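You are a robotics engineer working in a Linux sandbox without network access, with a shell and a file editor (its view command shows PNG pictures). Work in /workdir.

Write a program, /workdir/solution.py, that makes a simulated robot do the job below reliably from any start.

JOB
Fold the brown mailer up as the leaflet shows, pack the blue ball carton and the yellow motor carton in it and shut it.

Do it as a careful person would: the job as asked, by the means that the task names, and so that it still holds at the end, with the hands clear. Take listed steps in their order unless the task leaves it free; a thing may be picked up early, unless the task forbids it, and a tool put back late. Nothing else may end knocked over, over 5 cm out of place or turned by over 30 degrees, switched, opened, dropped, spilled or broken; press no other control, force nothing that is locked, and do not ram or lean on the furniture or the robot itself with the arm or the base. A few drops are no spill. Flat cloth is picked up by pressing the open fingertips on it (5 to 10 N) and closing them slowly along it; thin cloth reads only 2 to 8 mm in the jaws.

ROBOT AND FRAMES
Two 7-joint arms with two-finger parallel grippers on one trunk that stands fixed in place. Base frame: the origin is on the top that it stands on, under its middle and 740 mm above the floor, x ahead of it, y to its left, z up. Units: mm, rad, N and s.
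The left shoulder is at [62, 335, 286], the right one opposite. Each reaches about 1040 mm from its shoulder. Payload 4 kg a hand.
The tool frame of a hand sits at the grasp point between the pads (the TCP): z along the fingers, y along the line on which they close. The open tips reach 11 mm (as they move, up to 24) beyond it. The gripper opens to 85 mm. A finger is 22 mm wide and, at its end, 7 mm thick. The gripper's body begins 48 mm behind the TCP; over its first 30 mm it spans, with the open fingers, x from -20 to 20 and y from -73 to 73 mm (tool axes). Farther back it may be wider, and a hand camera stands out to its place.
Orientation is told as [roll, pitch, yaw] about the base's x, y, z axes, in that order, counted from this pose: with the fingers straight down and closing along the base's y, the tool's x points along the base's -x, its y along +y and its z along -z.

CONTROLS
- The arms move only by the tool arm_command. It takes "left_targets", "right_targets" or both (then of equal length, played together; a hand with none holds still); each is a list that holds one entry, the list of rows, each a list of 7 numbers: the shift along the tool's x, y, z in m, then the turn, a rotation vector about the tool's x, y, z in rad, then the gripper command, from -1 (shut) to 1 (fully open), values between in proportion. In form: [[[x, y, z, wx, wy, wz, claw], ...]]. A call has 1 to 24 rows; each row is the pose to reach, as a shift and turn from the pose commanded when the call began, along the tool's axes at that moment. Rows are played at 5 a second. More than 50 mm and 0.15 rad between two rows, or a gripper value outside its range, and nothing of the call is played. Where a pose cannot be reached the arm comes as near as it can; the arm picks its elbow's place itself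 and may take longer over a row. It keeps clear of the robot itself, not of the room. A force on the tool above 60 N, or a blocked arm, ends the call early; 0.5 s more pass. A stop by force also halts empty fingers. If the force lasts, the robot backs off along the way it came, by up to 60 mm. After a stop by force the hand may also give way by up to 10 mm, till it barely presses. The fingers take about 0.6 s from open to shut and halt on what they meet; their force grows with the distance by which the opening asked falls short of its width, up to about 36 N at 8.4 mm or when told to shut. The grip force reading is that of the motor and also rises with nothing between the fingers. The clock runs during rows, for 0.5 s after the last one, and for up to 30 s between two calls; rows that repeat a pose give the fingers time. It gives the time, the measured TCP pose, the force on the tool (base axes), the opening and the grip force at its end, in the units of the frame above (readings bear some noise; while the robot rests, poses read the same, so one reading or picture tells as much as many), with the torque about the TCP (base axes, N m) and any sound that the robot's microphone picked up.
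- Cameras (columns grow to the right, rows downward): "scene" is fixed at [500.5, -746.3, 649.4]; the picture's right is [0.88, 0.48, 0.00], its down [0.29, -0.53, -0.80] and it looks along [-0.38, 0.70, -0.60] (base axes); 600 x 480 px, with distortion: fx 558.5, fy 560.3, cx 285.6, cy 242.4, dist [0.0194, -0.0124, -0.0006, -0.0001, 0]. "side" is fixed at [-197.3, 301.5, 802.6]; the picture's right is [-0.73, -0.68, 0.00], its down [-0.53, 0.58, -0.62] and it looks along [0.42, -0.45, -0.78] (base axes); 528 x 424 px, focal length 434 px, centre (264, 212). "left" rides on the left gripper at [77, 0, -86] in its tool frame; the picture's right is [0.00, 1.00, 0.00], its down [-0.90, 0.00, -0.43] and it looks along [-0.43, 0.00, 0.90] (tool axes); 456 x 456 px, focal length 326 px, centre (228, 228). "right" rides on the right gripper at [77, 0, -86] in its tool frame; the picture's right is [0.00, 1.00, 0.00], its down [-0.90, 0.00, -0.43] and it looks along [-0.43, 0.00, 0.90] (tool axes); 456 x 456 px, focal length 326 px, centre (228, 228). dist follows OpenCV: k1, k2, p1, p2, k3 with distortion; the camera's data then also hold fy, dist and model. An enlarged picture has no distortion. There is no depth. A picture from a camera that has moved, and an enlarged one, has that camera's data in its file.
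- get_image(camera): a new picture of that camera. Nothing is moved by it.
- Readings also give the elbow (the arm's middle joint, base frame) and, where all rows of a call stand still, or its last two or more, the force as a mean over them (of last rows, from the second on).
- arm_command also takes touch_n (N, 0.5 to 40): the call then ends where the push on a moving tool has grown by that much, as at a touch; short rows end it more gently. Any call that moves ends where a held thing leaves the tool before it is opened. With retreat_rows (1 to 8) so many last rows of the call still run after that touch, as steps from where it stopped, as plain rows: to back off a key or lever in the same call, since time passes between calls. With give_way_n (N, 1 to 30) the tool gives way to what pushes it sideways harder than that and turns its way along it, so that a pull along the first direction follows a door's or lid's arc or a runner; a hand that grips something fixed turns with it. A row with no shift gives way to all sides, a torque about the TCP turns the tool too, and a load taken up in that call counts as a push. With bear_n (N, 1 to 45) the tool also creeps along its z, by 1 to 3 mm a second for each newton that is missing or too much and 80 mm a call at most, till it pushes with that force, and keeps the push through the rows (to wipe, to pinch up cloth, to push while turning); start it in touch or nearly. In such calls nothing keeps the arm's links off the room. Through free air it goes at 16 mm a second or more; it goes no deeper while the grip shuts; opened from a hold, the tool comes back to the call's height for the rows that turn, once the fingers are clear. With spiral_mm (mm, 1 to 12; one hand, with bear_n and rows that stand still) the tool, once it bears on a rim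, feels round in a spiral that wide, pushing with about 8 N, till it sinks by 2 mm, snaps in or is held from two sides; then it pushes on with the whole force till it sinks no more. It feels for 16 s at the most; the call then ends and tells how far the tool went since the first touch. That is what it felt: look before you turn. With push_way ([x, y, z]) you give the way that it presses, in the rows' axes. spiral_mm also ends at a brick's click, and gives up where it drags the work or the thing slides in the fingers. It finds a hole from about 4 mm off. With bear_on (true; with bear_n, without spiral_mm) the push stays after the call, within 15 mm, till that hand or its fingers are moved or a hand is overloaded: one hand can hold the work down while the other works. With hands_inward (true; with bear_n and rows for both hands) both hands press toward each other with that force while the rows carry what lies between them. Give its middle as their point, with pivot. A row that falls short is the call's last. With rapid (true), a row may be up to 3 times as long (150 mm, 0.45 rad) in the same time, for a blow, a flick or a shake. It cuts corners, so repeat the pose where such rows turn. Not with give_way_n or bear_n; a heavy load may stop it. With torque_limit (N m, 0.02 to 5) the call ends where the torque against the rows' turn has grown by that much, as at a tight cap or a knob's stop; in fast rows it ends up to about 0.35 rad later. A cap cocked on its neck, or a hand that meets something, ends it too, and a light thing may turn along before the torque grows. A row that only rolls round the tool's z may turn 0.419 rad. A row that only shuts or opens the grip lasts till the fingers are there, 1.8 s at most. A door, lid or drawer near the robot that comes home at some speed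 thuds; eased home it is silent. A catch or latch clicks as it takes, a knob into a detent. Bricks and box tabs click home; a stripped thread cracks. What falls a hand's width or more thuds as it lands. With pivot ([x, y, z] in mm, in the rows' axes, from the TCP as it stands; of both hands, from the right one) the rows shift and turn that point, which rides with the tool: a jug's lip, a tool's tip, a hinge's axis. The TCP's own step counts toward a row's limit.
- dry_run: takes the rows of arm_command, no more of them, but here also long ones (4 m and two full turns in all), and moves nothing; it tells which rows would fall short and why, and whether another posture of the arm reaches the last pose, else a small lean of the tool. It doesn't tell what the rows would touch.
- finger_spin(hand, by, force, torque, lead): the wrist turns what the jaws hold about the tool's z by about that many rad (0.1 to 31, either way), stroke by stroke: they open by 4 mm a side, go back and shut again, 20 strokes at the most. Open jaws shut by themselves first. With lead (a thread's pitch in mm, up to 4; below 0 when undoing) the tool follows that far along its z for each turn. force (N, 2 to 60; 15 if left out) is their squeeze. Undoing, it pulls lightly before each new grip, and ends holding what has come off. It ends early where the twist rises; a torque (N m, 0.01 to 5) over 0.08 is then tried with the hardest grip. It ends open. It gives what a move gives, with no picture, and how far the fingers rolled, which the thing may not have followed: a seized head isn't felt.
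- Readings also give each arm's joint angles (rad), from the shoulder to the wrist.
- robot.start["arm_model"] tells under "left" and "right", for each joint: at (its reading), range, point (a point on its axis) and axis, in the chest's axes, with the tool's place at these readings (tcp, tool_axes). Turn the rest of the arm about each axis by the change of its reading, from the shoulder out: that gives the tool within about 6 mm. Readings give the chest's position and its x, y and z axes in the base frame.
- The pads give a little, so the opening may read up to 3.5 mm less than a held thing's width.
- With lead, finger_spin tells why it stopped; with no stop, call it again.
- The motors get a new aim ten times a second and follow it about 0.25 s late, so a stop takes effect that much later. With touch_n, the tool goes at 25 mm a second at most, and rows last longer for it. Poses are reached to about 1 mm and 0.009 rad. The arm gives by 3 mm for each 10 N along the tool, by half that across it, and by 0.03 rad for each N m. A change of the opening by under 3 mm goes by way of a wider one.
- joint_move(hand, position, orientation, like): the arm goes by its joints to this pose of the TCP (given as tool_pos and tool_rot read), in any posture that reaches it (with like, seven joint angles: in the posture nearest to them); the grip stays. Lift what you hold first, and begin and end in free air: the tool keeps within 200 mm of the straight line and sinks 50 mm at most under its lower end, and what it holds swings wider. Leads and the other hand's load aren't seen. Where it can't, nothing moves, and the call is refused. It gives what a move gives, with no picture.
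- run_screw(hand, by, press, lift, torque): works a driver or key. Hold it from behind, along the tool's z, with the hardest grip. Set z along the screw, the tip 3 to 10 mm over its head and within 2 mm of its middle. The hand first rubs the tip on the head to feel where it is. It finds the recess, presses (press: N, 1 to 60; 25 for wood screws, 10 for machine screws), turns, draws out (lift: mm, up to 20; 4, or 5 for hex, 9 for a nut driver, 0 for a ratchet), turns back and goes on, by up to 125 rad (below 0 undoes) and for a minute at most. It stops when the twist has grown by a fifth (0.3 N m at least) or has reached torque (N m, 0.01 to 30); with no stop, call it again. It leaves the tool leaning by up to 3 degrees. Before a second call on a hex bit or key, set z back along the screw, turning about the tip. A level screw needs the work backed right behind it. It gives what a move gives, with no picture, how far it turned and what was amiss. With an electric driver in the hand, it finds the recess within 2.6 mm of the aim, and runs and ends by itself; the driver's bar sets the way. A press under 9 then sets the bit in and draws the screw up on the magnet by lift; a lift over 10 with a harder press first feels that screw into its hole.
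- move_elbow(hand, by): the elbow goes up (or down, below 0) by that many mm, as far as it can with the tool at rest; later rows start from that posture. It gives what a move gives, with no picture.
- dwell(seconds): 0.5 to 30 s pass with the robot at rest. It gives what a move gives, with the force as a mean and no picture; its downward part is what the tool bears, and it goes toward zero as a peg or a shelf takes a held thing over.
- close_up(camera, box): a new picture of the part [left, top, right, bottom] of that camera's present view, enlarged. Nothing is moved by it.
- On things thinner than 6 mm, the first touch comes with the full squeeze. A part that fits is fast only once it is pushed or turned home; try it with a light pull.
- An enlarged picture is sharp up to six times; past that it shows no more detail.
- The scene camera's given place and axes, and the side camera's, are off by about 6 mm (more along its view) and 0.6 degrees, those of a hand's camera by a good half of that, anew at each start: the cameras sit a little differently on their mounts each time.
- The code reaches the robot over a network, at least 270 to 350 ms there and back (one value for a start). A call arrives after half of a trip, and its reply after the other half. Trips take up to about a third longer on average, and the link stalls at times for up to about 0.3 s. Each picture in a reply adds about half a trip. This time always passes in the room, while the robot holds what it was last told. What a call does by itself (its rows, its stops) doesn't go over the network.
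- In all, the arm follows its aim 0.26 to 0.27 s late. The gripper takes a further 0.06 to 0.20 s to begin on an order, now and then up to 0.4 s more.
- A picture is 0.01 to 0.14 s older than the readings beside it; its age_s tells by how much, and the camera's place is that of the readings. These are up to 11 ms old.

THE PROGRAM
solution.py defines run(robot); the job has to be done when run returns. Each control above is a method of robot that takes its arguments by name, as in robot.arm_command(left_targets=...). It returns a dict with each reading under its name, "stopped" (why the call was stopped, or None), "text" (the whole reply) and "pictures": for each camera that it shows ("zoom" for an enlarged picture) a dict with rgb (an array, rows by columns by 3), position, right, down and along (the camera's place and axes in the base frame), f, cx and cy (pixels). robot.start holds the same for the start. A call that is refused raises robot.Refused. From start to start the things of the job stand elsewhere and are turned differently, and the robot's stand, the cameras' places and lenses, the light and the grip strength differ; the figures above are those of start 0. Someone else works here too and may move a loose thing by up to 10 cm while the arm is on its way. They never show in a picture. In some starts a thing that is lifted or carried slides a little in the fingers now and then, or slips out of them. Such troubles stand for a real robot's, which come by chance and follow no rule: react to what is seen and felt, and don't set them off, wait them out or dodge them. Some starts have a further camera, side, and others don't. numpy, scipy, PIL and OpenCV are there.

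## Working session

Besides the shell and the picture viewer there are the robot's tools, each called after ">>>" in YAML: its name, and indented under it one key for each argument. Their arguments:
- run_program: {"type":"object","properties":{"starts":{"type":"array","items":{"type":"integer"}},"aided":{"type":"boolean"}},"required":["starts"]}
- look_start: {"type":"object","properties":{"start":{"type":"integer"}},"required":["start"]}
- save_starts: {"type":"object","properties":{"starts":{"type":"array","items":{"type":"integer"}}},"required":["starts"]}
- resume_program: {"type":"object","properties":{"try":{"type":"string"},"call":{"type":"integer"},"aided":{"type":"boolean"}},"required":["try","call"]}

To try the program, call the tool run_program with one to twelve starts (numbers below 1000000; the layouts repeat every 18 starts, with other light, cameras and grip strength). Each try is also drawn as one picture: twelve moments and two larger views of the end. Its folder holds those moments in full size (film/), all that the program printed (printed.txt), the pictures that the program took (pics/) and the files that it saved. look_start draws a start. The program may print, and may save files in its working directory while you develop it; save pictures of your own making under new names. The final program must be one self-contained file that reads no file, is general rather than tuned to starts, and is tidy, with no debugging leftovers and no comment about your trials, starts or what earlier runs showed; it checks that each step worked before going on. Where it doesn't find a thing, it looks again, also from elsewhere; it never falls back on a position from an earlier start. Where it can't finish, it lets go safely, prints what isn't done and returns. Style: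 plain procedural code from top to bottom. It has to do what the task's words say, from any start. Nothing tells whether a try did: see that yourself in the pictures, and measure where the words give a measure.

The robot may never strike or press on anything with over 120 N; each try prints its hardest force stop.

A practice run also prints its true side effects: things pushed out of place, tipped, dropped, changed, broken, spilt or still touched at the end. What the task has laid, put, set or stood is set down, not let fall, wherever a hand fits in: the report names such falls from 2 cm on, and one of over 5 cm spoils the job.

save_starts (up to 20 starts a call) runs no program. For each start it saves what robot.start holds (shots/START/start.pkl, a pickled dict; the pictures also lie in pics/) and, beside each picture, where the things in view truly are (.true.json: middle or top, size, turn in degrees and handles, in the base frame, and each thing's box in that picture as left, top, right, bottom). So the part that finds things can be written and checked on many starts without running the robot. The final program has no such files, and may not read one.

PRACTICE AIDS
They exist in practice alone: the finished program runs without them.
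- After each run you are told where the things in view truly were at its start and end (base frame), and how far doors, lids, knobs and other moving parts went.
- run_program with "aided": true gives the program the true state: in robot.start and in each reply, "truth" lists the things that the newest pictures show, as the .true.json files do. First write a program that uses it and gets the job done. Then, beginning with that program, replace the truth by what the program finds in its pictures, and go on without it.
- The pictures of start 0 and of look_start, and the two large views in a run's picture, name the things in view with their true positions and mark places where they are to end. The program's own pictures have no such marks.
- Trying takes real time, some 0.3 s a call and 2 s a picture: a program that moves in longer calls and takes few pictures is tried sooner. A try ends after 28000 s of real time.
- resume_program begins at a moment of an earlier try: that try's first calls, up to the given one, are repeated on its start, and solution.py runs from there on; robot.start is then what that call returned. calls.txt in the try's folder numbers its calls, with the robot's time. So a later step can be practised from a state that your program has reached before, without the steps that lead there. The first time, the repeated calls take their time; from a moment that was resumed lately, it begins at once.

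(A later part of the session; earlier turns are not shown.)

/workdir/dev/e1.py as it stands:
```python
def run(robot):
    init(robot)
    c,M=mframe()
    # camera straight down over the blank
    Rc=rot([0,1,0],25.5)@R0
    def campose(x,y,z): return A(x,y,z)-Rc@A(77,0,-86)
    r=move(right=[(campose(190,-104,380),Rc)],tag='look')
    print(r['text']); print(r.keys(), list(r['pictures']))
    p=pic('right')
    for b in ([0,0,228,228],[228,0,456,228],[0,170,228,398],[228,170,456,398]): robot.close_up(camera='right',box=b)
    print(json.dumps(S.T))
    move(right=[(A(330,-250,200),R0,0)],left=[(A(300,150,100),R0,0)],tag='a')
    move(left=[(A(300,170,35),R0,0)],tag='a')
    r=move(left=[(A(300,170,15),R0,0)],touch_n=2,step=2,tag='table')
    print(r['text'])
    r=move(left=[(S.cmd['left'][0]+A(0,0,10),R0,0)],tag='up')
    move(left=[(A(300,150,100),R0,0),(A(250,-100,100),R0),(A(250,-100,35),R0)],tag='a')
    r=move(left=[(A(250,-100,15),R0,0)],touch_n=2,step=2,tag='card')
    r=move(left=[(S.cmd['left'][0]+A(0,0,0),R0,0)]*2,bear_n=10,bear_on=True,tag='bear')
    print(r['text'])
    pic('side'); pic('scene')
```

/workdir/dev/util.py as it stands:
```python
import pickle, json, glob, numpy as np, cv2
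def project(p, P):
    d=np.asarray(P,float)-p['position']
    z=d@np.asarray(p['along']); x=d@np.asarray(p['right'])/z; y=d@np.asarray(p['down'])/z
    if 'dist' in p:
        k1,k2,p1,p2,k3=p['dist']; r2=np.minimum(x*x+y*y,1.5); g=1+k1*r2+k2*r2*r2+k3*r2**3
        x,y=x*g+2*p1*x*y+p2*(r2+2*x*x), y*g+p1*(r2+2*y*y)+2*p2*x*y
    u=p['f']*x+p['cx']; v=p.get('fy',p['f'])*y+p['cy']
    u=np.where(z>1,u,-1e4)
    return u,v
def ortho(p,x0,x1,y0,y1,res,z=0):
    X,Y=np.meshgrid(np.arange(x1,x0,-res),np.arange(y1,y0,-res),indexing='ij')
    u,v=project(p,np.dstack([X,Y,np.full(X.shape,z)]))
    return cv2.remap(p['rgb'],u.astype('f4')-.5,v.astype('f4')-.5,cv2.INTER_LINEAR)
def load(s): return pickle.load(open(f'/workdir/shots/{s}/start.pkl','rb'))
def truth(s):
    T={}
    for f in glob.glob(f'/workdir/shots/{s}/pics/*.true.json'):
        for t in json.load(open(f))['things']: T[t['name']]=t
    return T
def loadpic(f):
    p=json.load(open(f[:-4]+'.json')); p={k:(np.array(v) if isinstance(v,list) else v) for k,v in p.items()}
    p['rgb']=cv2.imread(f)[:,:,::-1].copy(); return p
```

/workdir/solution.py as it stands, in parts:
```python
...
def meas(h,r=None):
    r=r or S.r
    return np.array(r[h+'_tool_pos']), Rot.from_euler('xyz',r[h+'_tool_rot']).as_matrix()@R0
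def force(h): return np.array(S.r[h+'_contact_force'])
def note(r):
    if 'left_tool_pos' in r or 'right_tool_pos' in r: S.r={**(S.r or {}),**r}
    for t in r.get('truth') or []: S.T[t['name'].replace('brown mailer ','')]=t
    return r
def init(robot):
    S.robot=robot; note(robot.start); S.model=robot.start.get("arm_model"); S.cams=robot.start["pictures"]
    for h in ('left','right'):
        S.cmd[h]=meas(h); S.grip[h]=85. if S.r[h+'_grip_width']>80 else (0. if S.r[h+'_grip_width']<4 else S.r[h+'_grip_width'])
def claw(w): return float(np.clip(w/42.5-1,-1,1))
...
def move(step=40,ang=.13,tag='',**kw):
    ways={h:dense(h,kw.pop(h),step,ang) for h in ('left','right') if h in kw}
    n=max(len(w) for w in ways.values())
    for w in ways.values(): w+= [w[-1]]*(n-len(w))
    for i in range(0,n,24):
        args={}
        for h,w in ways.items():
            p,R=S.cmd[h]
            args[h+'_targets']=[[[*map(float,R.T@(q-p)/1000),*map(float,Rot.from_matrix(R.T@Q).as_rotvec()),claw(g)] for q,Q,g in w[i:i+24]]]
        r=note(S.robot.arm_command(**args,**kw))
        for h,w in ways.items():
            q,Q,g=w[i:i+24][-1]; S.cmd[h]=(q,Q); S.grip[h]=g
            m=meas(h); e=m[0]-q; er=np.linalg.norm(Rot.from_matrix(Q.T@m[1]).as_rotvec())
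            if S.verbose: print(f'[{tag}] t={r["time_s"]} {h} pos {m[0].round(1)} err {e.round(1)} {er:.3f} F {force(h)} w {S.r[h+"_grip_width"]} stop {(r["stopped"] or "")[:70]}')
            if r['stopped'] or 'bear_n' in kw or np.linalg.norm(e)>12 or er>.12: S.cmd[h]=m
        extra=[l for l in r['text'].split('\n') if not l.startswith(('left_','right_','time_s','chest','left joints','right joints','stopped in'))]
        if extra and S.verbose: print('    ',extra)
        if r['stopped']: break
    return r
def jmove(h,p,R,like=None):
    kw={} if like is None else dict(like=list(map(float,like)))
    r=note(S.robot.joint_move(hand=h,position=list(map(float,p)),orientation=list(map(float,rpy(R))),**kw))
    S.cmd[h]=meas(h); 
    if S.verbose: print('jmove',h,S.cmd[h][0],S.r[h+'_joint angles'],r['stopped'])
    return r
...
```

```bash
cd /workdir; cat > dev/lib.py <<'E'
import numpy as np, cv2, json, time
np.set_printoptions(suppress=True,precision=2,linewidth=200)
from scipy.spatial.transform import Rotation as Rot
R0=np.diag([-1.,1.,-1.])
A=lambda *a: np.array(a,float)
D=np.radians
U,V,Z=np.eye(3)
cos=lambda d:np.cos(D(d)); sin=lambda d:np.sin(D(d))
HANDS=('left','right'); SIDE={'left':1,'right':-1}; OTHER={'left':'right','right':'left'}
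def unit(v): return np.asarray(v,float)/np.linalg.norm(v)
def rot(axis,deg): return Rot.from_rotvec(unit(axis)*D(deg)).as_matrix()
def frame(z,x):
    z=unit(z); x=unit(np.asarray(x,float)-z*np.dot(x,z)); return np.column_stack([x,np.cross(z,x),z])
def rpy(R): return Rot.from_matrix(R@R0.T).as_euler('xyz')
class S: pass
_log=open('log.txt','w'); say=print
def print(*a): say(*a,file=_log,flush=True)
S.cmd={}; S.grip={}; S.r=None; S.robot=None; S.T={}; S.n=0
def meas(h): return np.array(S.r[h+'_tool_pos']), Rot.from_euler('xyz',S.r[h+'_tool_rot']).as_matrix()@R0
def force(h): return np.array(S.r[h+'_contact_force'])
def note(r):
    S.n+=1
    if 'left_tool_pos' in r or 'right_tool_pos' in r: S.r={**(S.r or {}),**r}
    for t in r.get('truth') or []: S.T[t['name'].replace('brown mailer ','')]=t
    return r
def init(robot):
    S.robot=robot; note(robot.start); S.n=0; S.cams=robot.start.get("pictures")
    for h in HANDS:
        w=S.r[h+'_grip_width']; S.cmd[h]=meas(h); S.grip[h]=85. if w>83 else (0. if w<4 or S.r[h+'_grasp_force']>15 else w)
def claw(w): return float(np.clip(w/42.5-1,-1,1))
def dense(h,way,step,ang):
    p,R=S.cmd[h]; g=S.grip[h]; out=[]
    for w in way:
        q,Q=w[0],w[1]; k=w[2] if len(w)>2 and w[2] is not None else g
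        rv=Rot.from_matrix(R.T@Q).as_rotvec()
        n=max(1,int(np.ceil(max(np.linalg.norm(q-p)/step,np.linalg.norm(rv)/ang)-1e-6)))
        for i in range(1,n+1): out.append((p+(q-p)*i/n,R@Rot.from_rotvec(rv*i/n).as_matrix(),g+(k-g)*i/n))
        p,R,g=q,Q,k
    return out
def move(step=40,ang=.13,tag='',**kw):
    ways={h:dense(h,kw.pop(h),step,ang) for h in HANDS if h in kw}
    n=max(len(w) for w in ways.values())
    for w in ways.values(): w+= [w[-1]]*(n-len(w))
    for i in range(0,n,24):
        args={}
        for h,w in ways.items():
            p,R=S.cmd[h]
            args[h+'_targets']=[[[*map(float,R.T@(q-p)/1000),*map(float,Rot.from_matrix(R.T@Q).as_rotvec()),claw(g)] for q,Q,g in w[i:i+24]]]
        r=note(S.robot.arm_command(**args,**kw)); bad=False
        for h,w in ways.items():
            q,Q,g=w[i:i+24][-1]; S.cmd[h]=(q,Q); S.grip[h]=g
            m=meas(h); e=m[0]-q; er=np.linalg.norm(Rot.from_matrix(Q.T@m[1]).as_rotvec())
            print(f'#{S.n} [{tag}] t={r["time_s"]} {h} pos {m[0].round(1)} err {e.round(1)} {er:.3f} F {force(h)} w {S.r[h+"_grip_width"]} q {S.r[h+"_joint angles"]} stop {(r["stopped"] or "")[:70]}')
            off=np.linalg.norm(e)>12 or er>.12
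            if r['stopped'] or 'bear_n' in kw or off: S.cmd[h]=m
            if off and 'touch_n' not in kw and 'bear_n' not in kw: bad=True; say('SHORT',S.n,tag,h,e.round(),round(er,2),S.r[h+"_joint angles"],r['stopped'])
        extra=[l for l in r['text'].split('\n') if not l.startswith(('left_','right_','time_s','chest','left joints','right joints','stopped in'))]
        if extra: print('    ',extra)
        for l in extra:
            if 'click' in l or 'thud' in l or 'sound' in l.lower(): say('  HEARD',S.n,l[:100])
        if bad: raise RuntimeError('fell short '+str(extra)[:300])
        if r['stopped']: break
    return r
def go(h,*way,**kw): return move(**{h:list(way)},**kw)
def grip(h,w): return go(h,(*S.cmd[h],w),tag='grip')
def pic(c): return note(S.robot.get_image(camera=c))['pictures'][c]
def mframe():
    t=S.T['brown mailer']; return A(*t['centre'][:2],0), rot(Z,t['yaw'])
def Rz(a): c,s=np.cos(a),np.sin(a); return np.array([[c,-s,0],[s,c,0],[0,0,1]])
def Ry(a): c,s=np.cos(a),np.sin(a); return np.array([[c,0,s],[0,1,0],[-s,0,c]])
wrap=lambda a:(a+np.pi)%(2*np.pi)-np.pi
def posture(h,p,R,sw=0.):
    "joint angles, elbow and wrist; sw>0 swings the elbow outward"
    g=SIDE[h]; Sh=A(60,330*g,286); W=p-R[:,2]*309.5; d=np.linalg.norm(W-Sh); e=(W-Sh)/d
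    top=unit(Z-e*e[2]); side=g*np.cross(top,e); a=np.clip((421**2-314.4**2+d*d)/(2*d),-420,420)
    E=Sh+e*a+(top*cos(sw)+side*sin(sw))*np.sqrt(421**2-a*a)
    u=unit(E-Sh); a1,q2=np.arctan2(u[1],u[0]),np.arccos(u[2]); F=Rz(a1)@Ry(q2)
    f=F.T@unit(W-E); a3,q4=np.arctan2(f[1],f[0]),np.arccos(f[2]); F=F@Rz(a3)@Ry(q4)
    t=F.T@R[:,2]; a5,q6=np.arctan2(t[1],t[0]),np.arccos(np.clip(t[2],-1,1)); F=F@Rz(a5)@Ry(q6)
    x=F.T@R[:,0]; a7=wrap(np.arctan2(x[1],x[0])+np.pi)
    return A(-g*a1,q2,g*a3,q4,g*a5,q6,g*a7),E,W
def jmove(h,p,R,sw=0.):
    q=np.clip(posture(h,p,R,sw)[0],-3.05,3.05)
    r=note(S.robot.joint_move(hand=h,position=list(map(float,p)),orientation=list(map(float,rpy(R))),like=list(map(float,q))))
    S.cmd[h]=meas(h); print(f'#{S.n} jmove t={r["time_s"]}',h,S.cmd[h][0],q,S.r[h+'_joint angles'],r['stopped'])
def swing(h,a,b,w=None):
    "poses from a to b that keep the last joint off its stop"
    rv=Rot.from_matrix(a[1].T@b[1]).as_rotvec(); T=np.linspace(0,1,13)
    way=[(a[0]+(b[0]-a[0])*t,a[1]@Rot.from_rotvec(rv*t).as_matrix()) for t in T]
    q=np.unwrap([posture(h,*x)[0][6] for x in way]); q+=2*np.pi*np.round((S.r[h+'_joint angles'][6]-q[0])/(2*np.pi))
    extra=(wrap(q[-1])-q[-1])*SIDE[h]
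    n=max(np.linalg.norm(b[0]-a[0])/45,(np.linalg.norm(rv)+abs(extra))/.14,1); T=np.linspace(0,1,int(np.ceil(n))+1)[1:]
    return [(a[0]+(b[0]-a[0])*t,a[1]@Rot.from_rotvec(rv*t).as_matrix()@Rz(extra*t),w) for t in T]
def fly(h,pose,z=200):
    p,R=S.cmd[h]; q,Q=pose[:2]; w=pose[2] if len(pose)>2 else None
    a=(A(p[0],p[1],max(z,p[2])),R); b=(A(q[0],q[1],max(z,q[2])),Q)
    return go(h,a,*swing(h,a,b,w),pose,step=46,ang=.145,tag='fly')
def zoom(c,P,half):
    p=S.cams[c]; d=P-p['position']; z=d@p['along']; u=p['f']*(d@p['right'])/z+p['cx']; v=p['f']*(d@p['down'])/z+p['cy']; k=half*p['f']/z
    H,W=p['rgb'].shape[:2]
    return note(S.robot.close_up(camera=c,box=[int(max(0,u-k)),int(max(0,v-k)),int(min(W,u+k)),int(min(H,v+k))]))
def ang(n): return S.T[n]['now']
def tipz(w): return 11+np.sqrt(57.5**2-(37-(85-w)/2)**2)-44.2
def lean(deg,way,cam): return frame(-(cos(deg)*Z+sin(deg)*unit(way)),cam)
def tool(P,R,w=0,off=(0,0,0)):
    "tool pose in the base frame; P,R in the mailer frame; off from the middle of the tips"
    c,M=S.cM; return c+M@(np.asarray(P,float)-R@(A(0,0,tipz(w))+off)),M@R,w
def relocate(): S.cM=mframe()
def low(R,w=0):
    "lowest corner of the fingertips, as an offset from their middle"
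    d=R.T@-Z; return A(11*np.clip(d[0]*50,-1,1),(w/2+3.3)*np.clip(d[1]*50,-1,1),-3)+3*unit(A(0,d[1],d[2]))
def hold(h,u,v,R,w=0,n=30,z=150):
    o=low(R,w); fly(h,tool(A(u,v,12),R,w,o),z)
    go(h,tool(A(u,v,0),R,w,o),touch_n=2,step=2,tag='card')
    go(h,*[S.cmd[h]]*3,bear_n=n,bear_on=True,push_way=list(S.cmd[h][1].T@-Z),tag='bear'); rep(h,'hold',o)
def up(h,d=80):
    p,R=meas(h); S.cmd[h]=(p,R); go(h,(p+Z*d,R),step=25)
def short(): return ' '.join(n.replace('left ','-').replace('right ','+').replace(' wall','').replace('front ear','fe').replace('back ear','be')+f'={t["now"]:.0f}' for n,t in S.T.items() if 'now' in t and abs(t['now'])>=2)
def rep(h,tag='',off=(0,0,0)):
    c,M=S.cM; p,R=meas(h); t=S.T['brown mailer']
    say(f'#{S.n}',tag,h[0],(M.T@(p+R@(A(0,0,tipz(S.grip[h]))+off)-c)).round().astype(int),(M.T@force(h)).round(1),short(),[int(x) for x in t['centre']],t['yaw'],t['tilt'] or '',(S.r['stopped'] or '')[:40])
def snap(P=(0,20,60),half=250,cam='scene'):
    c,M=S.cM; zoom(cam,c+M@A(*P),half)
def polar(H,out,th,r): return H+r*(cos(th)*out+sin(th)*Z)+1.5*(sin(th)*out-cos(th)*Z)
E
python3 - <<'E'
import sys,os; os.chdir('/tmp'); sys.path.insert(0,'/workdir/dev')
from lib import *
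from util import load
for k in (8,3):
  s=load(k); S.r=s
  for h in HANDS:
    p,R=meas(h)
    b=min(range(-90,90),key=lambda sw:np.linalg.norm(posture(h,p,R,sw)[1]-s[h+'_elbow']))
    say(h,b,posture(h,p,R,b)[0],s[h+'_joint angles'])
E
```

```text
left 2 [ 0.62  0.51 -0.06  1.37  0.03  1.26  2.46] [0.646, 0.513, -0.021, 1.368, 0.01, 1.258, 2.475]
right -35 [ 0.96  0.46  1.45  1.82 -0.48  1.3  -2.53] [1.025, 0.452, 1.539, 1.845, -0.469, 1.309, -2.501]
left 28 [-0.42  0.54 -0.89  1.44  0.42  1.35  2.66] [-0.384, 0.552, -0.829, 1.421, 0.407, 1.346, 2.681]
right 36 [-0.42  0.59 -1.12  1.53  0.54  1.36  2.39] [-0.37, 0.593, -1.042, 1.51, 0.518, 1.339, 2.424]
```

```bash
cd /workdir; cat > dev/steps.py <<'E'
def front_wall(hw,hh):
    relocate(); H=A(-30*SIDE[hh],-54,1.5)
    RR=lean(0,-V,-V); e=A(-11,0,0)
    p=tool(A(H[0],-124,250),RR,0,e); grip(hw,0); jmove(hw,*p[:2])
    RL=lean(25,V,V); grip(hh,80); jmove(hh,*tool(A(0,30,250),RL,80)[:2],sw=10)
    hold(hh,0,30,RL,80,35)
    go(hw,tool(A(H[0],-124,8),RR,0,e)); go(hw,tool(A(H[0],-119,-.5),RR,0,e),step=3)
    arc=lambda th,dl: tool(A(H[0],-54-(60.5-dl)*cos(th),(60.5-dl)*sin(th)-.5),RR,0,e)
    go(hw,*[arc(*a) for a in((0,8),(5,8),(12,8),(22,8),(30,7),(45,6),(60,5),(70,4))],step=2,tag='lift'); rep(hw,'lifted',e)
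    RT=lean(35,-V,-V); pol=lambda th,r=50: tool(polar(H,-V,th,r),RT,0,e)
    go(hw,arc(70,-12),arc(15,-25),pol(12,80),pol(18),step=10)
    go(hw,*[pol(t) for t in np.arange(18,147,4)],pol(146),pol(146),step=6); rep(hw,'over',e)
    go(hw,*[pol(t) for t in np.arange(140,70,-10)],pol(60,80),step=12); rep(hw,'rest',e)
    up(hw,150); up(hh,150)
def pinch(h,u,R,z=25,zf=150):
    fly(h,tool(A(u,-54,85),R,45),zf)
    p,Q,_=tool(A(u,-54,z),R,0)
    go(h,(p,Q,45),step=15); go(h,(p,Q,20),(p,Q,0),(p,Q,0),(p,Q,0)); rep(h,f'pinch {S.r[h+"_grip_width"]}')
    c,M=S.cM; S.held=(M.T@(p-c),M.T@Q)
def carried(c,yaw,tilt=0,z=0):
    M=rot(Z,yaw); T=rot(U,tilt); o=A(0,-54,0); p,R=S.held
    return A(c[0],c[1],z)+M@(o+T@(p-o)),M@T@R
E
cat > dev/e5.py <<'E'
def run(robot):
    init(robot)
    front_wall('right','left')
    relocate(); snap()
    fly('right',(A(520,-330,250),lean(20,U,U)),250)
    pinch('left',25,lean(8,V,U))
    y0=S.T['brown mailer']['yaw']; c0=S.cM[0]; c1=A(290,-130,0)
    go('left',carried(c0,y0,0,30),step=10); rep('left','lift'); snap()
    go('left',carried(c0,y0,15,10),step=10); rep('left','tilt'); snap()
    T=np.linspace(0,1,25)
    go('left',*[carried(c0+(c1-c0)*t,y0+(270-y0)*t,15,10) for t in T],step=20); rep('left','turned')
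    S.cM=(c1,rot(Z,-90)); snap()
    say({n:t['centre'] for n,t in S.T.items() if 'flap' in n or 'lid' in n or 'inner' in n}, list(S.T))
E
cat > dev/mk.sh <<'E'
#!/bin/sh
cat /workdir/dev/lib.py /workdir/dev/steps.py "$1" > /workdir/solution.py
E
sh dev/mk.sh dev/e5.py; python3 -c "
import sys,os; os.chdir('/tmp'); sys.path.insert(0,'/workdir/dev')
from lib import *
S.cM=(A(260,-197,0),rot(Z,85)); p,R,_=tool(A(25,-54,25),lean(8,V,U))
for y in (85,175,270,-5,-90): say(y,posture('left',p,rot(Z,y-85)@R)[0])
"
```

```text
85 [ 1.18  0.84  0.    1.47  0.18  0.77 -2.78]
175 [ 1.15  0.95 -0.    1.21  0.08  1.1   2.04]
270 [ 1.04  0.92  0.    1.29 -0.14  1.01  0.61]
-5 [ 1.07  0.81  0.    1.54 -0.12  0.68 -0.89]
-90 [ 1.04  0.92  0.    1.29 -0.14  1.01  0.61]
```

```bash
cd /workdir; sed -i 's/lean(8,V,U)/lean(8,V,-U)/' dev/e5.py; sh dev/mk.sh dev/e5.py
```

```text
(no output)
```

>>> run_program:
  starts: [8]
  aided: true

```text
start 8: the program crashed; ended at 57 s after 17 calls; force stops 0; side effects: none; picture: runs/015_start8/film.png
truly, at the start (base frame, mm): brown mailer middle [260.0, -197.0, 2.0], turned 85.0 degrees; blue ball carton middle [82.0, 139.0, 13.0], turned 67.0 degrees; brown mailer inside top [256.0, -197.0, 3.0], turned 85.0 degrees; yellow motor carton middle [9.0, 162.0, 14.0], turned 77.0 degrees; brown mailer left front ear middle [333.0, -318.0, 2.0], turned to -0.0 degrees (shut 90.0, open 0.0); brown mailer right front ear middle [353.0, -91.0, 2.0], turned to -0.0 degrees (shut 90.0, open 0.0); brown mailer right inner wall middle [276.0, -7.0, 2.0], turned to -0.0 degrees (shut 90.0, open 0.0); brown mailer front wall middle [344.0, -205.0, 2.0], turned to -0.0 degrees (shut 90.0, open 0.0); brown mailer right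 wall top middle [274.0, -40.0, 2.0], turned to -0.0 degrees (shut 90.0, open 0.0); brown mailer left outer wall middle [249.0, -321.0, 2.0], turned to 0.0 degrees (shut 90.0, open 0.0); brown mailer left wall top middle [246.0, -355.0, 2.0], turned to -0.0 degrees (shut 90.0, open 0.0); brown mailer left inner wall middle [243.0, -388.0, 2.0], turned to -0.0 degrees (shut 90.0, open 0.0); brown mailer right outer wall middle [271.0, -74.0, 2.0], turned to 0.0 degrees (shut 90.0, open 0.0); brown mailer left back ear middle [167.0, -303.0, 2.0], turned to 0.0 degrees (shut 90.0, open 0.0); brown mailer right back ear middle [187.0, -77.0, 2.0], turned to 0.0 degrees (shut 90.0, open 0.0); brown mailer back wall middle [176.0, -190.0, 2.0], turned to -0.0 degrees (shut 90.0, open 0.0)
truly, at the end (base frame, mm): brown mailer middle [259.0, -198.0, 2.0], turned 85.0 degrees; blue ball carton middle [82.0, 139.0, 13.0], turned 67.0 degrees; brown mailer inside top [255.0, -198.0, 3.0], turned 85.0 degrees; yellow motor carton middle [9.0, 162.0, 14.0], turned 77.0 degrees; brown mailer back wall middle [175.0, -190.0, 2.0], turned to 0.0 degrees (shut 90.0, open 0.0); brown mailer front wall middle [321.0, -204.0, 31.0], turned to 73.6 degrees (shut 90.0, open 0.0); brown mailer right outer wall middle [271.0, -75.0, 2.0], turned to 0.0 degrees (shut 90.0, open 0.0); brown mailer right back ear middle [187.0, -77.0, 2.0], turned to 0.0 degrees (shut 90.0, open 0.0); brown mailer left outer wall middle [248.0, -321.0, 2.0], turned to 0.0 degrees (shut 90.0, open 0.0); brown mailer left back ear middle [166.0, -303.0, 2.0], turned to 0.0 degrees (shut 90.0, open 0.0); brown mailer right front ear middle [332.0, -91.0, 29.0], turned to -0.8 degrees (shut 90.0, open 0.0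); brown mailer left front ear middle [311.0, -317.0, 29.0], turned to -0.8 degrees (shut 90.0, open 0.0); brown mailer lid middle [92.0, -182.0, 2.0], turned to -0.0 degrees (shut 90.0, open 0.0); brown mailer right wall top middle [274.0, -41.0, 2.0], turned to -0.0 degrees (shut 90.0, open 0.0); brown mailer left wall top middle [244.0, -355.0, 2.0], turned to -0.0 degrees (shut 90.0, open 0.0); brown mailer right lid wing middle [102.0, -78.0, 2.0], turned to 0.0 degrees (shut 90.0, open 0.0)
truly, parts that move: brown mailer left front ear turns from 90 (shut) to 0 (open) degrees: -0 at the start, -10.7 to -0 on the way, -0.8 at the end; brown mailer right front ear turns from 90 (shut) to 0 (open) degrees: -0 at the start, -10.7 to -0 on the way, -0.8 at the end; brown mailer right inner wall turns from 90 (shut) to 0 (open) degrees: -0 at the start, -0 to -0 on the way, -0 at the end; brown mailer front wall turns from 90 (shut) to 0 (open) degrees: -0 at the start, -0 to 140.2 on the way, 73.6 at the end; brown mailer right wall top turns from 90 (shut) to 0 (open) degrees: -0 at the start, -0 to -0 on the way, -0 at the end; brown mailer left outer wall turns from 90 (shut) to 0 (open) degrees: 0 at the start, 0 to 0 on the way, 0 at the end; brown mailer left wall top turns from 90 (shut) to 0 (open) degrees: -0 at the start, -0 to -0 on the way, -0 at the end; brown mailer left inner wall turns from 90 (shut) to 0 (open) degrees: -0 at the start, -0 to -0 on the way, -0 at the end
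#7 hold l [-2 29  1] [ 7.2  1.5 28.4]  [260, -197, 2] 85.0  
#11 lifted r [-29 -77  55] [-2.2 -4.8  5. ] front=68 [259, -198, 2] 85.0  
#14 over r [-30 -15  34] [-0.6 -3.9  7.7] -fe=-11 +fe=-11 front=140 [259, -198, 2] 85.0  
#15 rest r [-31 -95  70] [-0.4  0.1  0.1] front=74 [259, -198, 2] 85.0  
SHORT 17  left [   1.    2. -130.] 0.01 [1.363, 0.867, -0.195, 1.604, 0.869, 0.798, 1.086] stopped in row 3 (left hand): the held thing left the tool; the commanded pose is now the measured one
Traceback (most recent call last):
  File "solution.py", line 149, in run
    front_wall('right','left')
    ~~~~~~~~~~^^^^^^^^^^^^^^^^
  File "solution.py", line 138, in front_wall
    up(hw,150); up(hh,150)
                ~~^^^^^^^^
  File "solution.py", line 117, in up
    p,R=meas(h); S.cmd[h]=(p,R); go(h,(p+Z*d,R),step=25)
                                 ~~^^^^^^^^^^^^^^^^^^^^^
  File "solution.py", line 64, in go
    def go(h,*way,**kw): return move(**{h:list(way)},**kw)
                                ~~~~^^^^^^^^^^^^^^^^^^^^^^
  File "solution.py", line 61, in move
    if bad: raise RuntimeError('fell short '+str(extra)[:300])
            ^^^^^^^^^^^^^^^^^^^^^^^^^^^^^^^^^^^^^^^^^^^^^^^^^^
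RuntimeError: fell short []
```

```bash
cd /workdir; cat runs/015_start8/calls.txt; python3 - <<'E'
import re
s=open('/workdir/dev/lib.py').read()
s=s.replace("""    ways={h:dense(h,kw.pop(h),step,ang) for h in HANDS if h in kw}
""","""    asked={h:kw.pop(h) for h in HANDS if h in kw}
    ways={h:dense(h,w,step,ang) for h,w in asked.items()}
""")
s=s.replace("""        r=note(S.robot.arm_command(**args,**kw)); bad=False
""","""        r=note(S.robot.arm_command(**args,**kw)); bad=False
        if 'left the tool' in (r['stopped'] or ''):
            rest={}
            for h,w in ways.items():
                S.cmd[h]=meas(h); k=i+int(np.argmin([np.linalg.norm(x[0]-S.cmd[h][0]) for x in w[i:i+24]])); rest[h]=w[min(k+1,len(w)-1):]
            print('left the tool',tag); return move(step,ang,tag,**rest,**kw)
""")
s=s.replace("print(f'#{S.n} [{tag}] t={r[\"time_s\"]}","print(f'#{S.n} [{tag}] rt={time.time()-S.t0:.0f} t={r[\"time_s\"]}")
s=s.replace("S.robot=robot; note(robot.start); S.n=0;","S.robot=robot; S.t0=time.time(); note(robot.start); S.n=0;")
open('/workdir/dev/lib.py','w').write(s)
E
cat > dev/e6.py <<'E'
def run(robot):
    init(robot); S.grip['left']=80
    if 'brown mailer' not in S.T: pic('scene')
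    relocate(); hw='right'; H=A(-30,-54,1.5); e=A(-11,0,0)
    RT=lean(35,-V,-V); pol=lambda th,r=50: tool(polar(H,-V,th,r),RT,0,e)
    def cyc(top,wait,n=1):
        go(hw,pol(65),*[pol(t) for t in np.arange(70,top,6)],pol(top),step=8); rep(hw,'over',e)
        if wait: note(robot.dwell(seconds=wait)); rep(hw,'held',e)
        go(hw,*[pol(t) for t in np.arange(top,70,-12)],pol(65),step=14); rep(hw,'rest',e)
    cyc(146,0); cyc(146,0); cyc(146,6); cyc(156,0)
E
sh dev/mk.sh dev/e6.py
```

```text
1 1.6 s arm_command
2 8.8 s joint_move
3 10.2 s arm_command
4 14.3 s joint_move
5 16.6 s arm_command
6 19.0 s arm_command
7 21.0 s arm_command
8 23.5 s arm_command
9 25.2 s arm_command
10 31.0 s arm_command
11 36.0 s arm_command
12 40.7 s arm_command
13 46.5 s arm_command
14 49.6 s arm_command
15 52.8 s arm_command
16 55.0 s arm_command
17 56.5 s arm_command
```

>>> resume_program:
  try: "015_start8"
  call: 15
  aided: true

```text
start 8: the program ran to its end; ended at 87 s after 9 calls; force stops 0; side effects: spares mailer is still touched; picture: runs/016_start8/film.png
truly, at the start (base frame, mm): brown mailer middle [260.0, -197.0, 2.0], turned 85.0 degrees; blue ball carton middle [82.0, 139.0, 13.0], turned 67.0 degrees; brown mailer inside top [256.0, -197.0, 3.0], turned 85.0 degrees; yellow motor carton middle [9.0, 162.0, 14.0], turned 77.0 degrees; brown mailer left front ear middle [333.0, -318.0, 2.0], turned to -0.0 degrees (shut 90.0, open 0.0); brown mailer right front ear middle [353.0, -91.0, 2.0], turned to -0.0 degrees (shut 90.0, open 0.0); brown mailer right inner wall middle [276.0, -7.0, 2.0], turned to -0.0 degrees (shut 90.0, open 0.0); brown mailer front wall middle [344.0, -205.0, 2.0], turned to -0.0 degrees (shut 90.0,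 open 0.0); brown mailer right wall top middle [274.0, -40.0, 2.0], turned to -0.0 degrees (shut 90.0, open 0.0); brown mailer left outer wall middle [249.0, -321.0, 2.0], turned to 0.0 degrees (shut 90.0, open 0.0); brown mailer left wall top middle [246.0, -355.0, 2.0], turned to -0.0 degrees (shut 90.0, open 0.0); brown mailer left inner wall middle [243.0, -388.0, 2.0], turned to -0.0 degrees (shut 90.0, open 0.0); brown mailer right outer wall middle [271.0, -74.0, 2.0], turned to 0.0 degrees (shut 90.0, open 0.0); brown mailer left back ear middle [167.0, -303.0, 2.0], turned to 0.0 degrees (shut 90.0, open 0.0); brown mailer right back ear middle [187.0, -77.0, 2.0], turned to 0.0 degrees (shut 90.0, open 0.0); brown mailer back wall middle [176.0, -190.0, 2.0], turned to -0.0 degrees (shut 90.0, open 0.0)
truly, at the end (base frame, mm): brown mailer middle [259.0, -199.0, 2.0], turned 85.0 degrees; blue ball carton middle [82.0, 139.0, 13.0], turned 67.0 degrees; brown mailer inside top [255.0, -198.0, 3.0], turned 85.0 degrees; yellow motor carton middle [9.0, 162.0, 14.0], turned 77.0 degrees; brown mailer front wall middle [315.0, -204.0, 32.0], turned to 85.6 degrees (shut 90.0, open 0.0); brown mailer back wall middle [175.0, -191.0, 2.0], turned to 0.0 degrees (shut 90.0, open 0.0); brown mailer left front ear middle [308.0, -317.0, 30.0], turned to -9.6 degrees (shut 90.0, open 0.0); brown mailer left outer wall middle [247.0, -322.0, 2.0], turned to 0.0 degrees (shut 90.0, open 0.0); brown mailer left back ear middle [166.0, -304.0, 2.0], turned to 0.0 degrees (shut 90.0, open 0.0); brown mailer right outer wall middle [271.0, -75.0, 2.0], turned to 0.0 degrees (shut 90.0, open 0.0); brown mailer right back ear middle [187.0, -77.0, 2.0], turned to 0.1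 degrees (shut 90.0, open 0.0); brown mailer right front ear middle [330.0, -91.0, 30.0], turned to -9.6 degrees (shut 90.0, open 0.0); brown mailer lid middle [92.0, -183.0, 2.0], turned to -0.0 degrees (shut 90.0, open 0.0); brown mailer left wall top middle [244.0, -356.0, 2.0], turned to -0.0 degrees (shut 90.0, open 0.0); brown mailer right wall top middle [274.0, -41.0, 2.0], turned to -0.0 degrees (shut 90.0, open 0.0); brown mailer left lid wing middle [82.0, -287.0, 2.0], turned to -0.0 degrees (shut 90.0, open 0.0)
truly, parts that move: brown mailer left front ear turns from 90 (shut) to 0 (open) degrees: -0 at the start, -23.3 to -0 on the way, -9.6 at the end; brown mailer right front ear turns from 90 (shut) to 0 (open) degrees: -0 at the start, -23.3 to -0 on the way, -9.6 at the end; brown mailer right inner wall turns from 90 (shut) to 0 (open) degrees: -0 at the start, -0 to -0 on the way, -0 at the end; brown mailer front wall turns from 90 (shut) to 0 (open) degrees: -0 at the start, -0 to 145.8 on the way, 85.6 at the end; brown mailer right wall top turns from 90 (shut) to 0 (open) degrees: -0 at the start, -0 to -0 on the way, -0 at the end; brown mailer left outer wall turns from 90 (shut) to 0 (open) degrees: 0 at the start, 0 to 0 on the way, 0 at the end; brown mailer left wall top turns from 90 (shut) to 0 (open) degrees: -0 at the start, -0 to -0 on the way, -0 at the end; brown mailer left inner wall turns from 90 (shut) to 0 (open) degrees: -0 at the start, -0 to -0 on the way, -0 at the end
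#1 over r [-29 -16  34] [ 0.1 -6.7  7.3] front=140 -fe=-10 +fe=-10 [259, -198, 2] 85.0  
#2 rest r [-30 -75  46] [-1.3  0.5 -0.1] front=78 [259, -198, 2] 85.0  
#3 over r [-29 -16  34] [-0.7 -4.7  8.1] front=141 -fe=-10 +fe=-10 [259, -198, 2] 85.0  
#4 rest r [-29 -77  46] [-0.3  0.1 -0.5] front=80 [259, -198, 2] 85.0  
#5 over r [-30 -16  34] [-1.7 -4.8  8.2] front=141 -fe=-11 +fe=-11 [259, -198, 2] 85.0  
#6 held r [-30 -15  33] [-1.1 -4.6  6.6] front=142 -fe=-15 +fe=-15 [259, -198, 2] 85.0  
#7 rest r [-30 -76  46] [-0.8 -0.1 -0.4] front=84 [259, -198, 2] 85.0  
#8 over r [-29 -14  30] [-0.8 -8.6 19.9] front=146 -fe=-23 +fe=-23 [259, -198, 2] 85.0  
#9 rest r [-30 -77  46] [ 0.1 -0.4 -0.5] front=86 -fe=-10 +fe=-10 [259, -199, 2] 85.0
```

```bash
cd /workdir; cut -c1-60 runs/016*/log.txt
```

```text
#1 [] rt=5 t=57.3 right pos [ 295.1 -230.    47.6] err [2.7 
#2 [] rt=8 t=59.8 right pos [ 354.2 -236.5   59.6] err [-1.1
#3 [] rt=14 t=63.7 right pos [ 295.3 -230.4   47.1] err [2.9
#4 [] rt=18 t=66.3 right pos [ 355.5 -235.6   59.1] err [ 0.
#5 [] rt=23 t=70.2 right pos [ 295.1 -230.7   47.6] err [2.7
#7 [] rt=38 t=79.6 right pos [ 354.5 -236.1   59.6] err [-0.
#8 [] rt=44 t=84.0 right pos [ 292.8 -230.4   43.4] err [4.8
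#9 [] rt=48 t=86.7 right pos [ 355.6 -236.2   59.4] err [ 0.
```

```bash
cd /workdir
tail -11 runs/016*/calls.txt; cat > dev/e5.py <<'E'
def run(robot):
    init(robot); S.grip['left']=80; pic('scene')
    relocate(); up('right',150); up('left',150)
    fly('right',(A(520,-330,250),lean(20,U,U)),250)
    pinch('left',25,lean(8,V,-U))
    y0=S.T['brown mailer']['yaw']; c0=S.cM[0]; c1=A(290,-130,0)
    go('left',carried(c0,y0,0,40),step=10); rep('left','lift'); snap()
    go('left',carried(c0,y0,15,10),step=10); rep('left','tilt'); snap()
    T=np.linspace(0,1,25)
    go('left',*[carried(c0+(c1-c0)*t,y0+(270-y0)*t,15,10) for t in T],step=20); rep('left','turned')
    S.cM=(c1,rot(Z,-90)); snap()
    say({n:t['centre'] for n,t in S.T.items() if 'flap' in n or 'lid' in n or 'inner' in n}, list(S.T))
E
sh dev/mk.sh dev/e5.py
```

```text
14 49.6 s arm_command
15 52.8 s arm_command
16 57.3 s arm_command
17 59.8 s arm_command
18 63.7 s arm_command
19 66.3 s arm_command
20 70.2 s arm_command
21 77.1 s dwell
22 79.6 s arm_command
23 84.0 s arm_command
24 86.7 s arm_command
```

>>> resume_program:
  try: "016_start8"
  call: 22
  aided: true

```text
start 8: the program crashed; ended at 98 s after 9 calls; force stops 0; side effects: spares mailer front is still touched; picture: runs/017_start8/film.png
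truly, at the start (base frame, mm): brown mailer middle [260.0, -197.0, 2.0], turned 85.0 degrees; blue ball carton middle [82.0, 139.0, 13.0], turned 67.0 degrees; brown mailer inside top [256.0, -197.0, 3.0], turned 85.0 degrees; yellow motor carton middle [9.0, 162.0, 14.0], turned 77.0 degrees; brown mailer left front ear middle [333.0, -318.0, 2.0], turned to -0.0 degrees (shut 90.0, open 0.0); brown mailer right front ear middle [353.0, -91.0, 2.0], turned to -0.0 degrees (shut 90.0, open 0.0); brown mailer right inner wall middle [276.0, -7.0, 2.0], turned to -0.0 degrees (shut 90.0, open 0.0); brown mailer front wall middle [344.0, -205.0, 2.0], turned to -0.0 degrees (shut 90.0, open 0.0); brown mailer right wall top middle [274.0, -40.0, 2.0], turned to -0.0 degrees (shut 90.0, open 0.0); brown mailer left outer wall middle [249.0, -321.0, 2.0], turned to 0.0 degrees (shut 90.0, open 0.0); brown mailer left wall top middle [246.0, -355.0, 2.0], turned to -0.0 degrees (shut 90.0, open 0.0); brown mailer left inner wall middle [243.0, -388.0, 2.0], turned to -0.0 degrees (shut 90.0, open 0.0); brown mailer right outer wall middle [271.0, -74.0, 2.0], turned to 0.0 degrees (shut 90.0, open 0.0); brown mailer left back ear middle [167.0, -303.0, 2.0], turned to 0.0 degrees (shut 90.0, open 0.0); brown mailer right back ear middle [187.0, -77.0, 2.0], turned to 0.0 degrees (shut 90.0, open 0.0); brown mailer back wall middle [176.0, -190.0, 2.0], turned to -0.0 degrees (shut 90.0, open 0.0)
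truly, at the end (base frame, mm): brown mailer middle [262.0, -199.0, 35.0], turned 85.0 degrees; blue ball carton middle [82.0, 139.0, 13.0], turned 67.0 degrees; brown mailer inside top [258.0, -198.0, 36.0], turned 85.0 degrees; yellow motor carton middle [9.0, 162.0, 14.0], turned 77.0 degrees; brown mailer front wall middle [311.0, -203.0, 72.0], turned to 89.8 degrees (shut 90.0, open 0.0); brown mailer right front ear middle [321.0, -90.0, 71.0], turned to -0.6 degrees (shut 90.0, open 0.0); brown mailer right outer wall middle [273.0, -75.0, 35.0], turned to 0.0 degrees (shut 90.0, open 0.0); brown mailer left front ear middle [301.0, -316.0, 71.0], turned to -0.6 degrees (shut 90.0, open 0.0); brown mailer back wall middle [178.0, -191.0, 23.0], turned to 0.8 degrees (shut 90.0, open 0.0); brown mailer left outer wall middle [251.0, -322.0, 35.0], turned to 0.0 degrees (shut 90.0, open 0.0); brown mailer right back ear middle [190.0, -78.0, 23.0], turned to 0.1 degrees (shut 90.0, open 0.0); brown mailer right inner wall middle [279.0, -8.0, 35.0], turned to -0.0 degrees (shut 90.0, open 0.0); brown mailer left wall top middle [248.0, -356.0, 35.0], turned to 0.0 degrees (shut 90.0, open 0.0); brown mailer left back ear middle [170.0, -305.0, 23.0], turned to 0.0 degrees (shut 90.0, open 0.0); brown mailer lid middle [96.0, -184.0, 14.0], turned to 0.8 degrees (shut 90.0, open 0.0); brown mailer left inner wall middle [245.0, -389.0, 35.0], turned to 0.0 degrees (shut 90.0, open 0.0)
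truly, parts that move: brown mailer left front ear turns from 90 (shut) to 0 (open) degrees: -0 at the start, -14.9 to -0 on the way, -0.6 at the end; brown mailer right front ear turns from 90 (shut) to 0 (open) degrees: -0 at the start, -14.9 to -0 on the way, -0.6 at the end; brown mailer right inner wall turns from 90 (shut) to 0 (open) degrees: -0 at the start, -0 to -0 on the way, -0 at the end; brown mailer front wall turns from 90 (shut) to 0 (open) degrees: -0 at the start, -0 to 142.1 on the way, 89.8 at the end; brown mailer right wall top turns from 90 (shut) to 0 (open) degrees: -0 at the start, -0 to -0 on the way, -0 at the end; brown mailer left outer wall turns from 90 (shut) to 0 (open) degrees: 0 at the start, 0 to 0 on the way, 0 at the end; brown mailer left wall top turns from 90 (shut) to 0 (open) degrees: -0 at the start, -0 to -0 on the way, 0 at the end; brown mailer left inner wall turns from 90 (shut) to 0 (open) degrees: -0 at the start, -0 to -0 on the way, 0 at the end
#8 pinch 2.9 l [ 27 -54  22] [-0.8 -0.3  0. ] front=98 [261, -198, 2] 85.0  
#9 lift l [ 27 -54  62] [ 0.7 -0.5 -1.1] front=90 [262, -199, 35] 85.0 8 
Traceback (most recent call last):
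  File "solution.py", line 159, in run
    go('left',carried(c0,y0,0,40),step=10); rep('left','lift'); snap()
                                                                ~~~~^^
  File "solution.py", line 129, in snap
    c,M=S.cM; zoom(cam,c+M@A(*P),half)
              ~~~~^^^^^^^^^^^^^^^^^^^^
  File "solution.py", line 105, in zoom
    p=S.cams[c]; d=P-p['position']; z=d@p['along']; u=p['f']*(d@p['right'])/z+p['cx']; v=p['f']*(d@p['down'])/z+p['cy']; k=half*p['f']/z
      ~~~~~~^^^
KeyError: 'scene'
```

```bash
cd /workdir; python3 - <<'E'
s=open('/workdir/dev/lib.py').read()
s=s.replace("""def zoom(c,P,half):
""","""def zoom(c,P,half):
    if c not in S.cams: pic(c)
""")
s=s.replace("""def pic(c): return note(S.robot.get_image(camera=c))['pictures'][c]""","""def pic(c):
    S.cams[c]=note(S.robot.get_image(camera=c))['pictures'][c]; return S.cams[c]""")
s=s.replace('S.cams=robot.start.get("pictures")','S.cams=dict(robot.start.get("pictures") or {})')
open('/workdir/dev/lib.py','w').write(s)
E
cat >> dev/steps.py <<'E'
def took(h):
    relocate(); c,M=S.cM; p,Q=S.cmd[h]; S.held=(M.T@(p-c),M.T@Q); S.grip[h]=0
E
cat > dev/e5.py <<'E'
def run(robot):
    init(robot); pic('scene'); took('left')
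    y0=S.T['brown mailer']['yaw']; c0=S.cM[0]; c1=A(290,-160,0)
    T=np.linspace(0,1,25)
    fly('right',(A(600,-400,300),lean(30,U,U)),250)
    go('left',*[carried(c0+(c1-c0)*t,y0+(270-y0)*t,18,5) for t in T],step=20); rep('left','turned')
    S.cM=(c1,rot(Z,-90))
    go('left',carried(c1,-90,36,10),step=10); rep('left','tilt'); pic('scene')
    say({n:t['centre'] for n,t in S.T.items() if 'flap' in n or 'lid' in n or 'inner' in n})
    e=A(-11,0,0); RB=lean(38,V,V); H=A(0,54,1.5)
    fly('right',tool(A(0,330,30),RB,0,e),100)
    go('right',tool(A(0,250,17),RB,0,e),step=15); snap((0,100,50),300)
    go('left',carried(c1,-90,8,0),carried(c1,-90,0,0),step=10,ang=.06); rep('left','down')
    go('left',(*S.cmd['left'],40)); up('left',100); rep('left','free'); snap((0,100,50),300)
    relocate()
    hold('left',-150,-10,lean(30,-U,V),0,25,z=120)
    for way in (((15,198),(30,195),(45,192)),((60,188),(80,175)),((95,150),(98,120)),((98,80),(100,50)),((115,50),(130,50)),((140,50),(146,50))):
        go('right',*[tool(polar(H,V,*a),RB,0,e) for a in way],step=12); rep('right',f'{way[-1]}',e)
        if way[-1][0] in (45,98,146): snap((0,50,80),280)
    note(robot.dwell(seconds=6))
    go('right',*[tool(polar(H,V,t,50),RB,0,e) for t in range(140,70,-10)],tool(A(0,150,50),RB,0,e),step=15); rep('right','rest',e); snap()
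E
sh dev/mk.sh dev/e5.py
```

```text
(no output)
```

>>> resume_program:
  try: "017_start8"
  call: 30
  aided: true

```text
start 8: the program crashed; ended at 99 s after 2 calls; force stops 0; side effects: spares mailer front is still touched; picture: runs/018_start8/film.png
truly, at the start (base frame, mm): brown mailer middle [260.0, -197.0, 2.0], turned 85.0 degrees; blue ball carton middle [82.0, 139.0, 13.0], turned 67.0 degrees; brown mailer inside top [256.0, -197.0, 3.0], turned 85.0 degrees; yellow motor carton middle [9.0, 162.0, 14.0], turned 77.0 degrees; brown mailer left front ear middle [333.0, -318.0, 2.0], turned to -0.0 degrees (shut 90.0, open 0.0); brown mailer right front ear middle [353.0, -91.0, 2.0], turned to -0.0 degrees (shut 90.0, open 0.0); brown mailer right inner wall middle [276.0, -7.0, 2.0], turned to -0.0 degrees (shut 90.0, open 0.0); brown mailer front wall middle [344.0, -205.0, 2.0], turned to -0.0 degrees (shut 90.0, open 0.0); brown mailer right wall top middle [274.0, -40.0, 2.0], turned to -0.0 degrees (shut 90.0, open 0.0); brown mailer left outer wall middle [249.0, -321.0, 2.0], turned to 0.0 degrees (shut 90.0, open 0.0); brown mailer left wall top middle [246.0, -355.0, 2.0], turned to -0.0 degrees (shut 90.0, open 0.0); brown mailer left inner wall middle [243.0, -388.0, 2.0], turned to -0.0 degrees (shut 90.0, open 0.0); brown mailer right outer wall middle [271.0, -74.0, 2.0], turned to 0.0 degrees (shut 90.0, open 0.0); brown mailer left back ear middle [167.0, -303.0, 2.0], turned to 0.0 degrees (shut 90.0, open 0.0); brown mailer right back ear middle [187.0, -77.0, 2.0], turned to 0.0 degrees (shut 90.0, open 0.0); brown mailer back wall middle [176.0, -190.0, 2.0], turned to -0.0 degrees (shut 90.0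, open 0.0)
truly, at the end (base frame, mm): brown mailer middle [261.0, -199.0, 2.0], turned 85.0 degrees; blue ball carton middle [82.0, 139.0, 13.0], turned 67.0 degrees; brown mailer inside top [257.0, -198.0, 3.0], turned 85.0 degrees; yellow motor carton middle [9.0, 162.0, 14.0], turned 77.0 degrees; brown mailer front wall middle [311.0, -203.0, 32.0], turned to 97.5 degrees (shut 90.0, open 0.0); brown mailer right front ear middle [321.0, -90.0, 31.0], turned to -0.6 degrees (shut 90.0, open 0.0); brown mailer right outer wall middle [272.0, -75.0, 2.0], turned to 0.0 degrees (shut 90.0, open 0.0); brown mailer left front ear middle [301.0, -316.0, 31.0], turned to -0.6 degrees (shut 90.0, open 0.0); brown mailer back wall middle [177.0, -191.0, 2.0], turned to 0.3 degrees (shut 90.0, open 0.0); brown mailer right wall top middle [275.0, -41.0, 2.0], turned to -0.0 degrees (shut 90.0, open 0.0); brown mailer right back ear middle [188.0, -78.0, 2.0], turned to 0.1 degrees (shut 90.0, open 0.0); brown mailer left outer wall middle [250.0, -322.0, 2.0], turned to 0.0 degrees (shut 90.0, open 0.0); brown mailer right inner wall middle [278.0, -8.0, 2.0], turned to -0.0 degrees (shut 90.0, open 0.0); brown mailer left wall top middle [247.0, -356.0, 2.0], turned to 0.0 degrees (shut 90.0, open 0.0); brown mailer left back ear middle [168.0, -304.0, 2.0], turned to 0.0 degrees (shut 90.0, open 0.0); brown mailer lid middle [94.0, -184.0, 2.0], turned to 0.0 degrees (shut 90.0, open 0.0)
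truly, parts that move: brown mailer left front ear turns from 90 (shut) to 0 (open) degrees: -0 at the start, -0.7 to -0 on the way, -0.6 at the end; brown mailer right front ear turns from 90 (shut) to 0 (open) degrees: -0 at the start, -0.7 to -0 on the way, -0.6 at the end; brown mailer right inner wall turns from 90 (shut) to 0 (open) degrees: -0 at the start, -0 to -0 on the way, -0 at the end; brown mailer front wall turns from 90 (shut) to 0 (open) degrees: -0 at the start, -0 to 97.6 on the way, 97.5 at the end; brown mailer right wall top turns from 90 (shut) to 0 (open) degrees: -0 at the start, -0 to -0 on the way, -0 at the end; brown mailer left outer wall turns from 90 (shut) to 0 (open) degrees: 0 at the start, 0 to 0 on the way, 0 at the end; brown mailer left wall top turns from 90 (shut) to 0 (open) degrees: -0 at the start, -0 to -0 on the way, 0 at the end; brown mailer left inner wall turns from 90 (shut) to 0 (open) degrees: -0 at the start, -0 to -0 on the way, 0 at the end
SHORT 2 fly right [-32.  28. -21.] 0.08 [-0.061, 0.895, 0.023, 0.642, 0.019, 2.047, 0.086] None
Traceback (most recent call last):
  File "solution.py", line 161, in run
    fly('right',(A(600,-400,300),lean(30,U,U)),250)
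    ~~~^^^^^^^^^^^^^^^^^^^^^^^^^^^^^^^^^^^^^^^^^^^^
  File "solution.py", line 104, in fly
    return go(h,a,*swing(h,a,b,w),pose,step=46,ang=.145,tag='fly')
  File "solution.py", line 70, in go
    def go(h,*way,**kw): return move(**{h:list(way)},**kw)
                                ~~~~^^^^^^^^^^^^^^^^^^^^^^
  File "solution.py", line 67, in move
    if bad: raise RuntimeError('fell short '+str(extra)[:300])
            ^^^^^^^^^^^^^^^^^^^^^^^^^^^^^^^^^^^^^^^^^^^^^^^^^^
RuntimeError: fell short ['right hand out of reach, approached as far as the arm can: row 3 (row 3: joint 6 at its end (1 is at the shoulder); short by 7.0 mm and 0.017 rad)']
```

```bash
cd /workdir; cat >> dev/lib.py <<'E'
def margin(h,p,R):
    "how far (mm-like) the arm stays from its limits, with the best elbow"
    best=-1e9,0
    for sw in (0,-20,20,-40,40):
        q,E,W=posture(h,p,R,sw); d=np.linalg.norm(W-A(60,330*SIDE[h],286))
        P=np.linspace(E,W,6); P=np.vstack([P,np.linspace(W,p,4)])
        m=min(d-240,725-d,(2.02-q[5])*200,(2.15-q[1])*200,np.hypot(P[:,0],P[:,1]).min()-95)-abs(sw)*.3
        if m>best[0]: best=m,sw
    return best
E
cat > /tmp/m.py <<'E'
import sys,os; os.chdir('/tmp'); sys.path.insert(0,'/workdir/dev')
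from lib import *
exec(open('/workdir/dev/steps.py').read())
S.cM=(A(0,0,0),np.eye(3)); S.held=tool(A(25,-54,25),lean(8,V,-U))[:2]
e=A(-11,0,0); RB=lean(38,V,V); H=A(0,54,1.5)
for c,y in (((270,-200),-115),((270,-160),-110),((270,-200),-90),((250,-200),-100),((280,-230),-120)):
    S.cM=(A(*c,0),rot(Z,y))
    P=[('left',carried(c,y,36,10)),('left',tool(A(-150,-10,3),lean(30,-U,V)))]+[('right',tool(P,RB,0,e)) for P in (A(0,300,30),A(0,250,17),polar(H,V,60,188),polar(H,V,95,150),polar(H,V,146,50))]
    say(c,y,[(round(m),s) for m,s in (margin(h,*p[:2]) for h,p in P)],P[1][1][0])
E
python3 /tmp/m.py
```

```text
(270, -200) -115 [(25, 40), (171, 0), (44, 0), (91, 0), (87, 20), (138, 20), (177, 0)] [329.41 -48.94  23.82]
(270, -160) -110 [(10, 40), (122, 0), (32, 0), (79, 0), (83, 20), (135, 20), (194, 0)] [316.02  -4.33  23.82]
(270, -200) -90 [(62, 40), (52, 0), (-22, 0), (38, 0), (59, 0), (111, 0), (180, 0)] [260.   -37.98  23.82]
(250, -200) -100 [(39, 40), (80, 0), (28, 0), (76, 0), (78, 0), (126, 20), (184, 0)] [268.29 -38.71  23.82]
(280, -230) -120 [(42, 40), (224, 0), (42, 0), (89, 0), (85, 0), (136, 20), (177, 0)] [352.35 -84.69  23.82]
```

```bash
cd /workdir; sed -i 's/c1=A(290,-160,0)/c1=A(255,-200,0); Y=-105/; s/(270-y0)/(360+Y-y0)/; s/rot(Z,-90)/rot(Z,Y)/; s/carried(c1,-90/carried(c1,Y/g; s/A(600,-400,300),lean(30,U,U)/A(450,-450,300),lean(0,U,U)/; s/A(0,330,30)/A(0,305,30)/' dev/e5.py; sh dev/mk.sh dev/e5.py
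```

```text
(no output)
```

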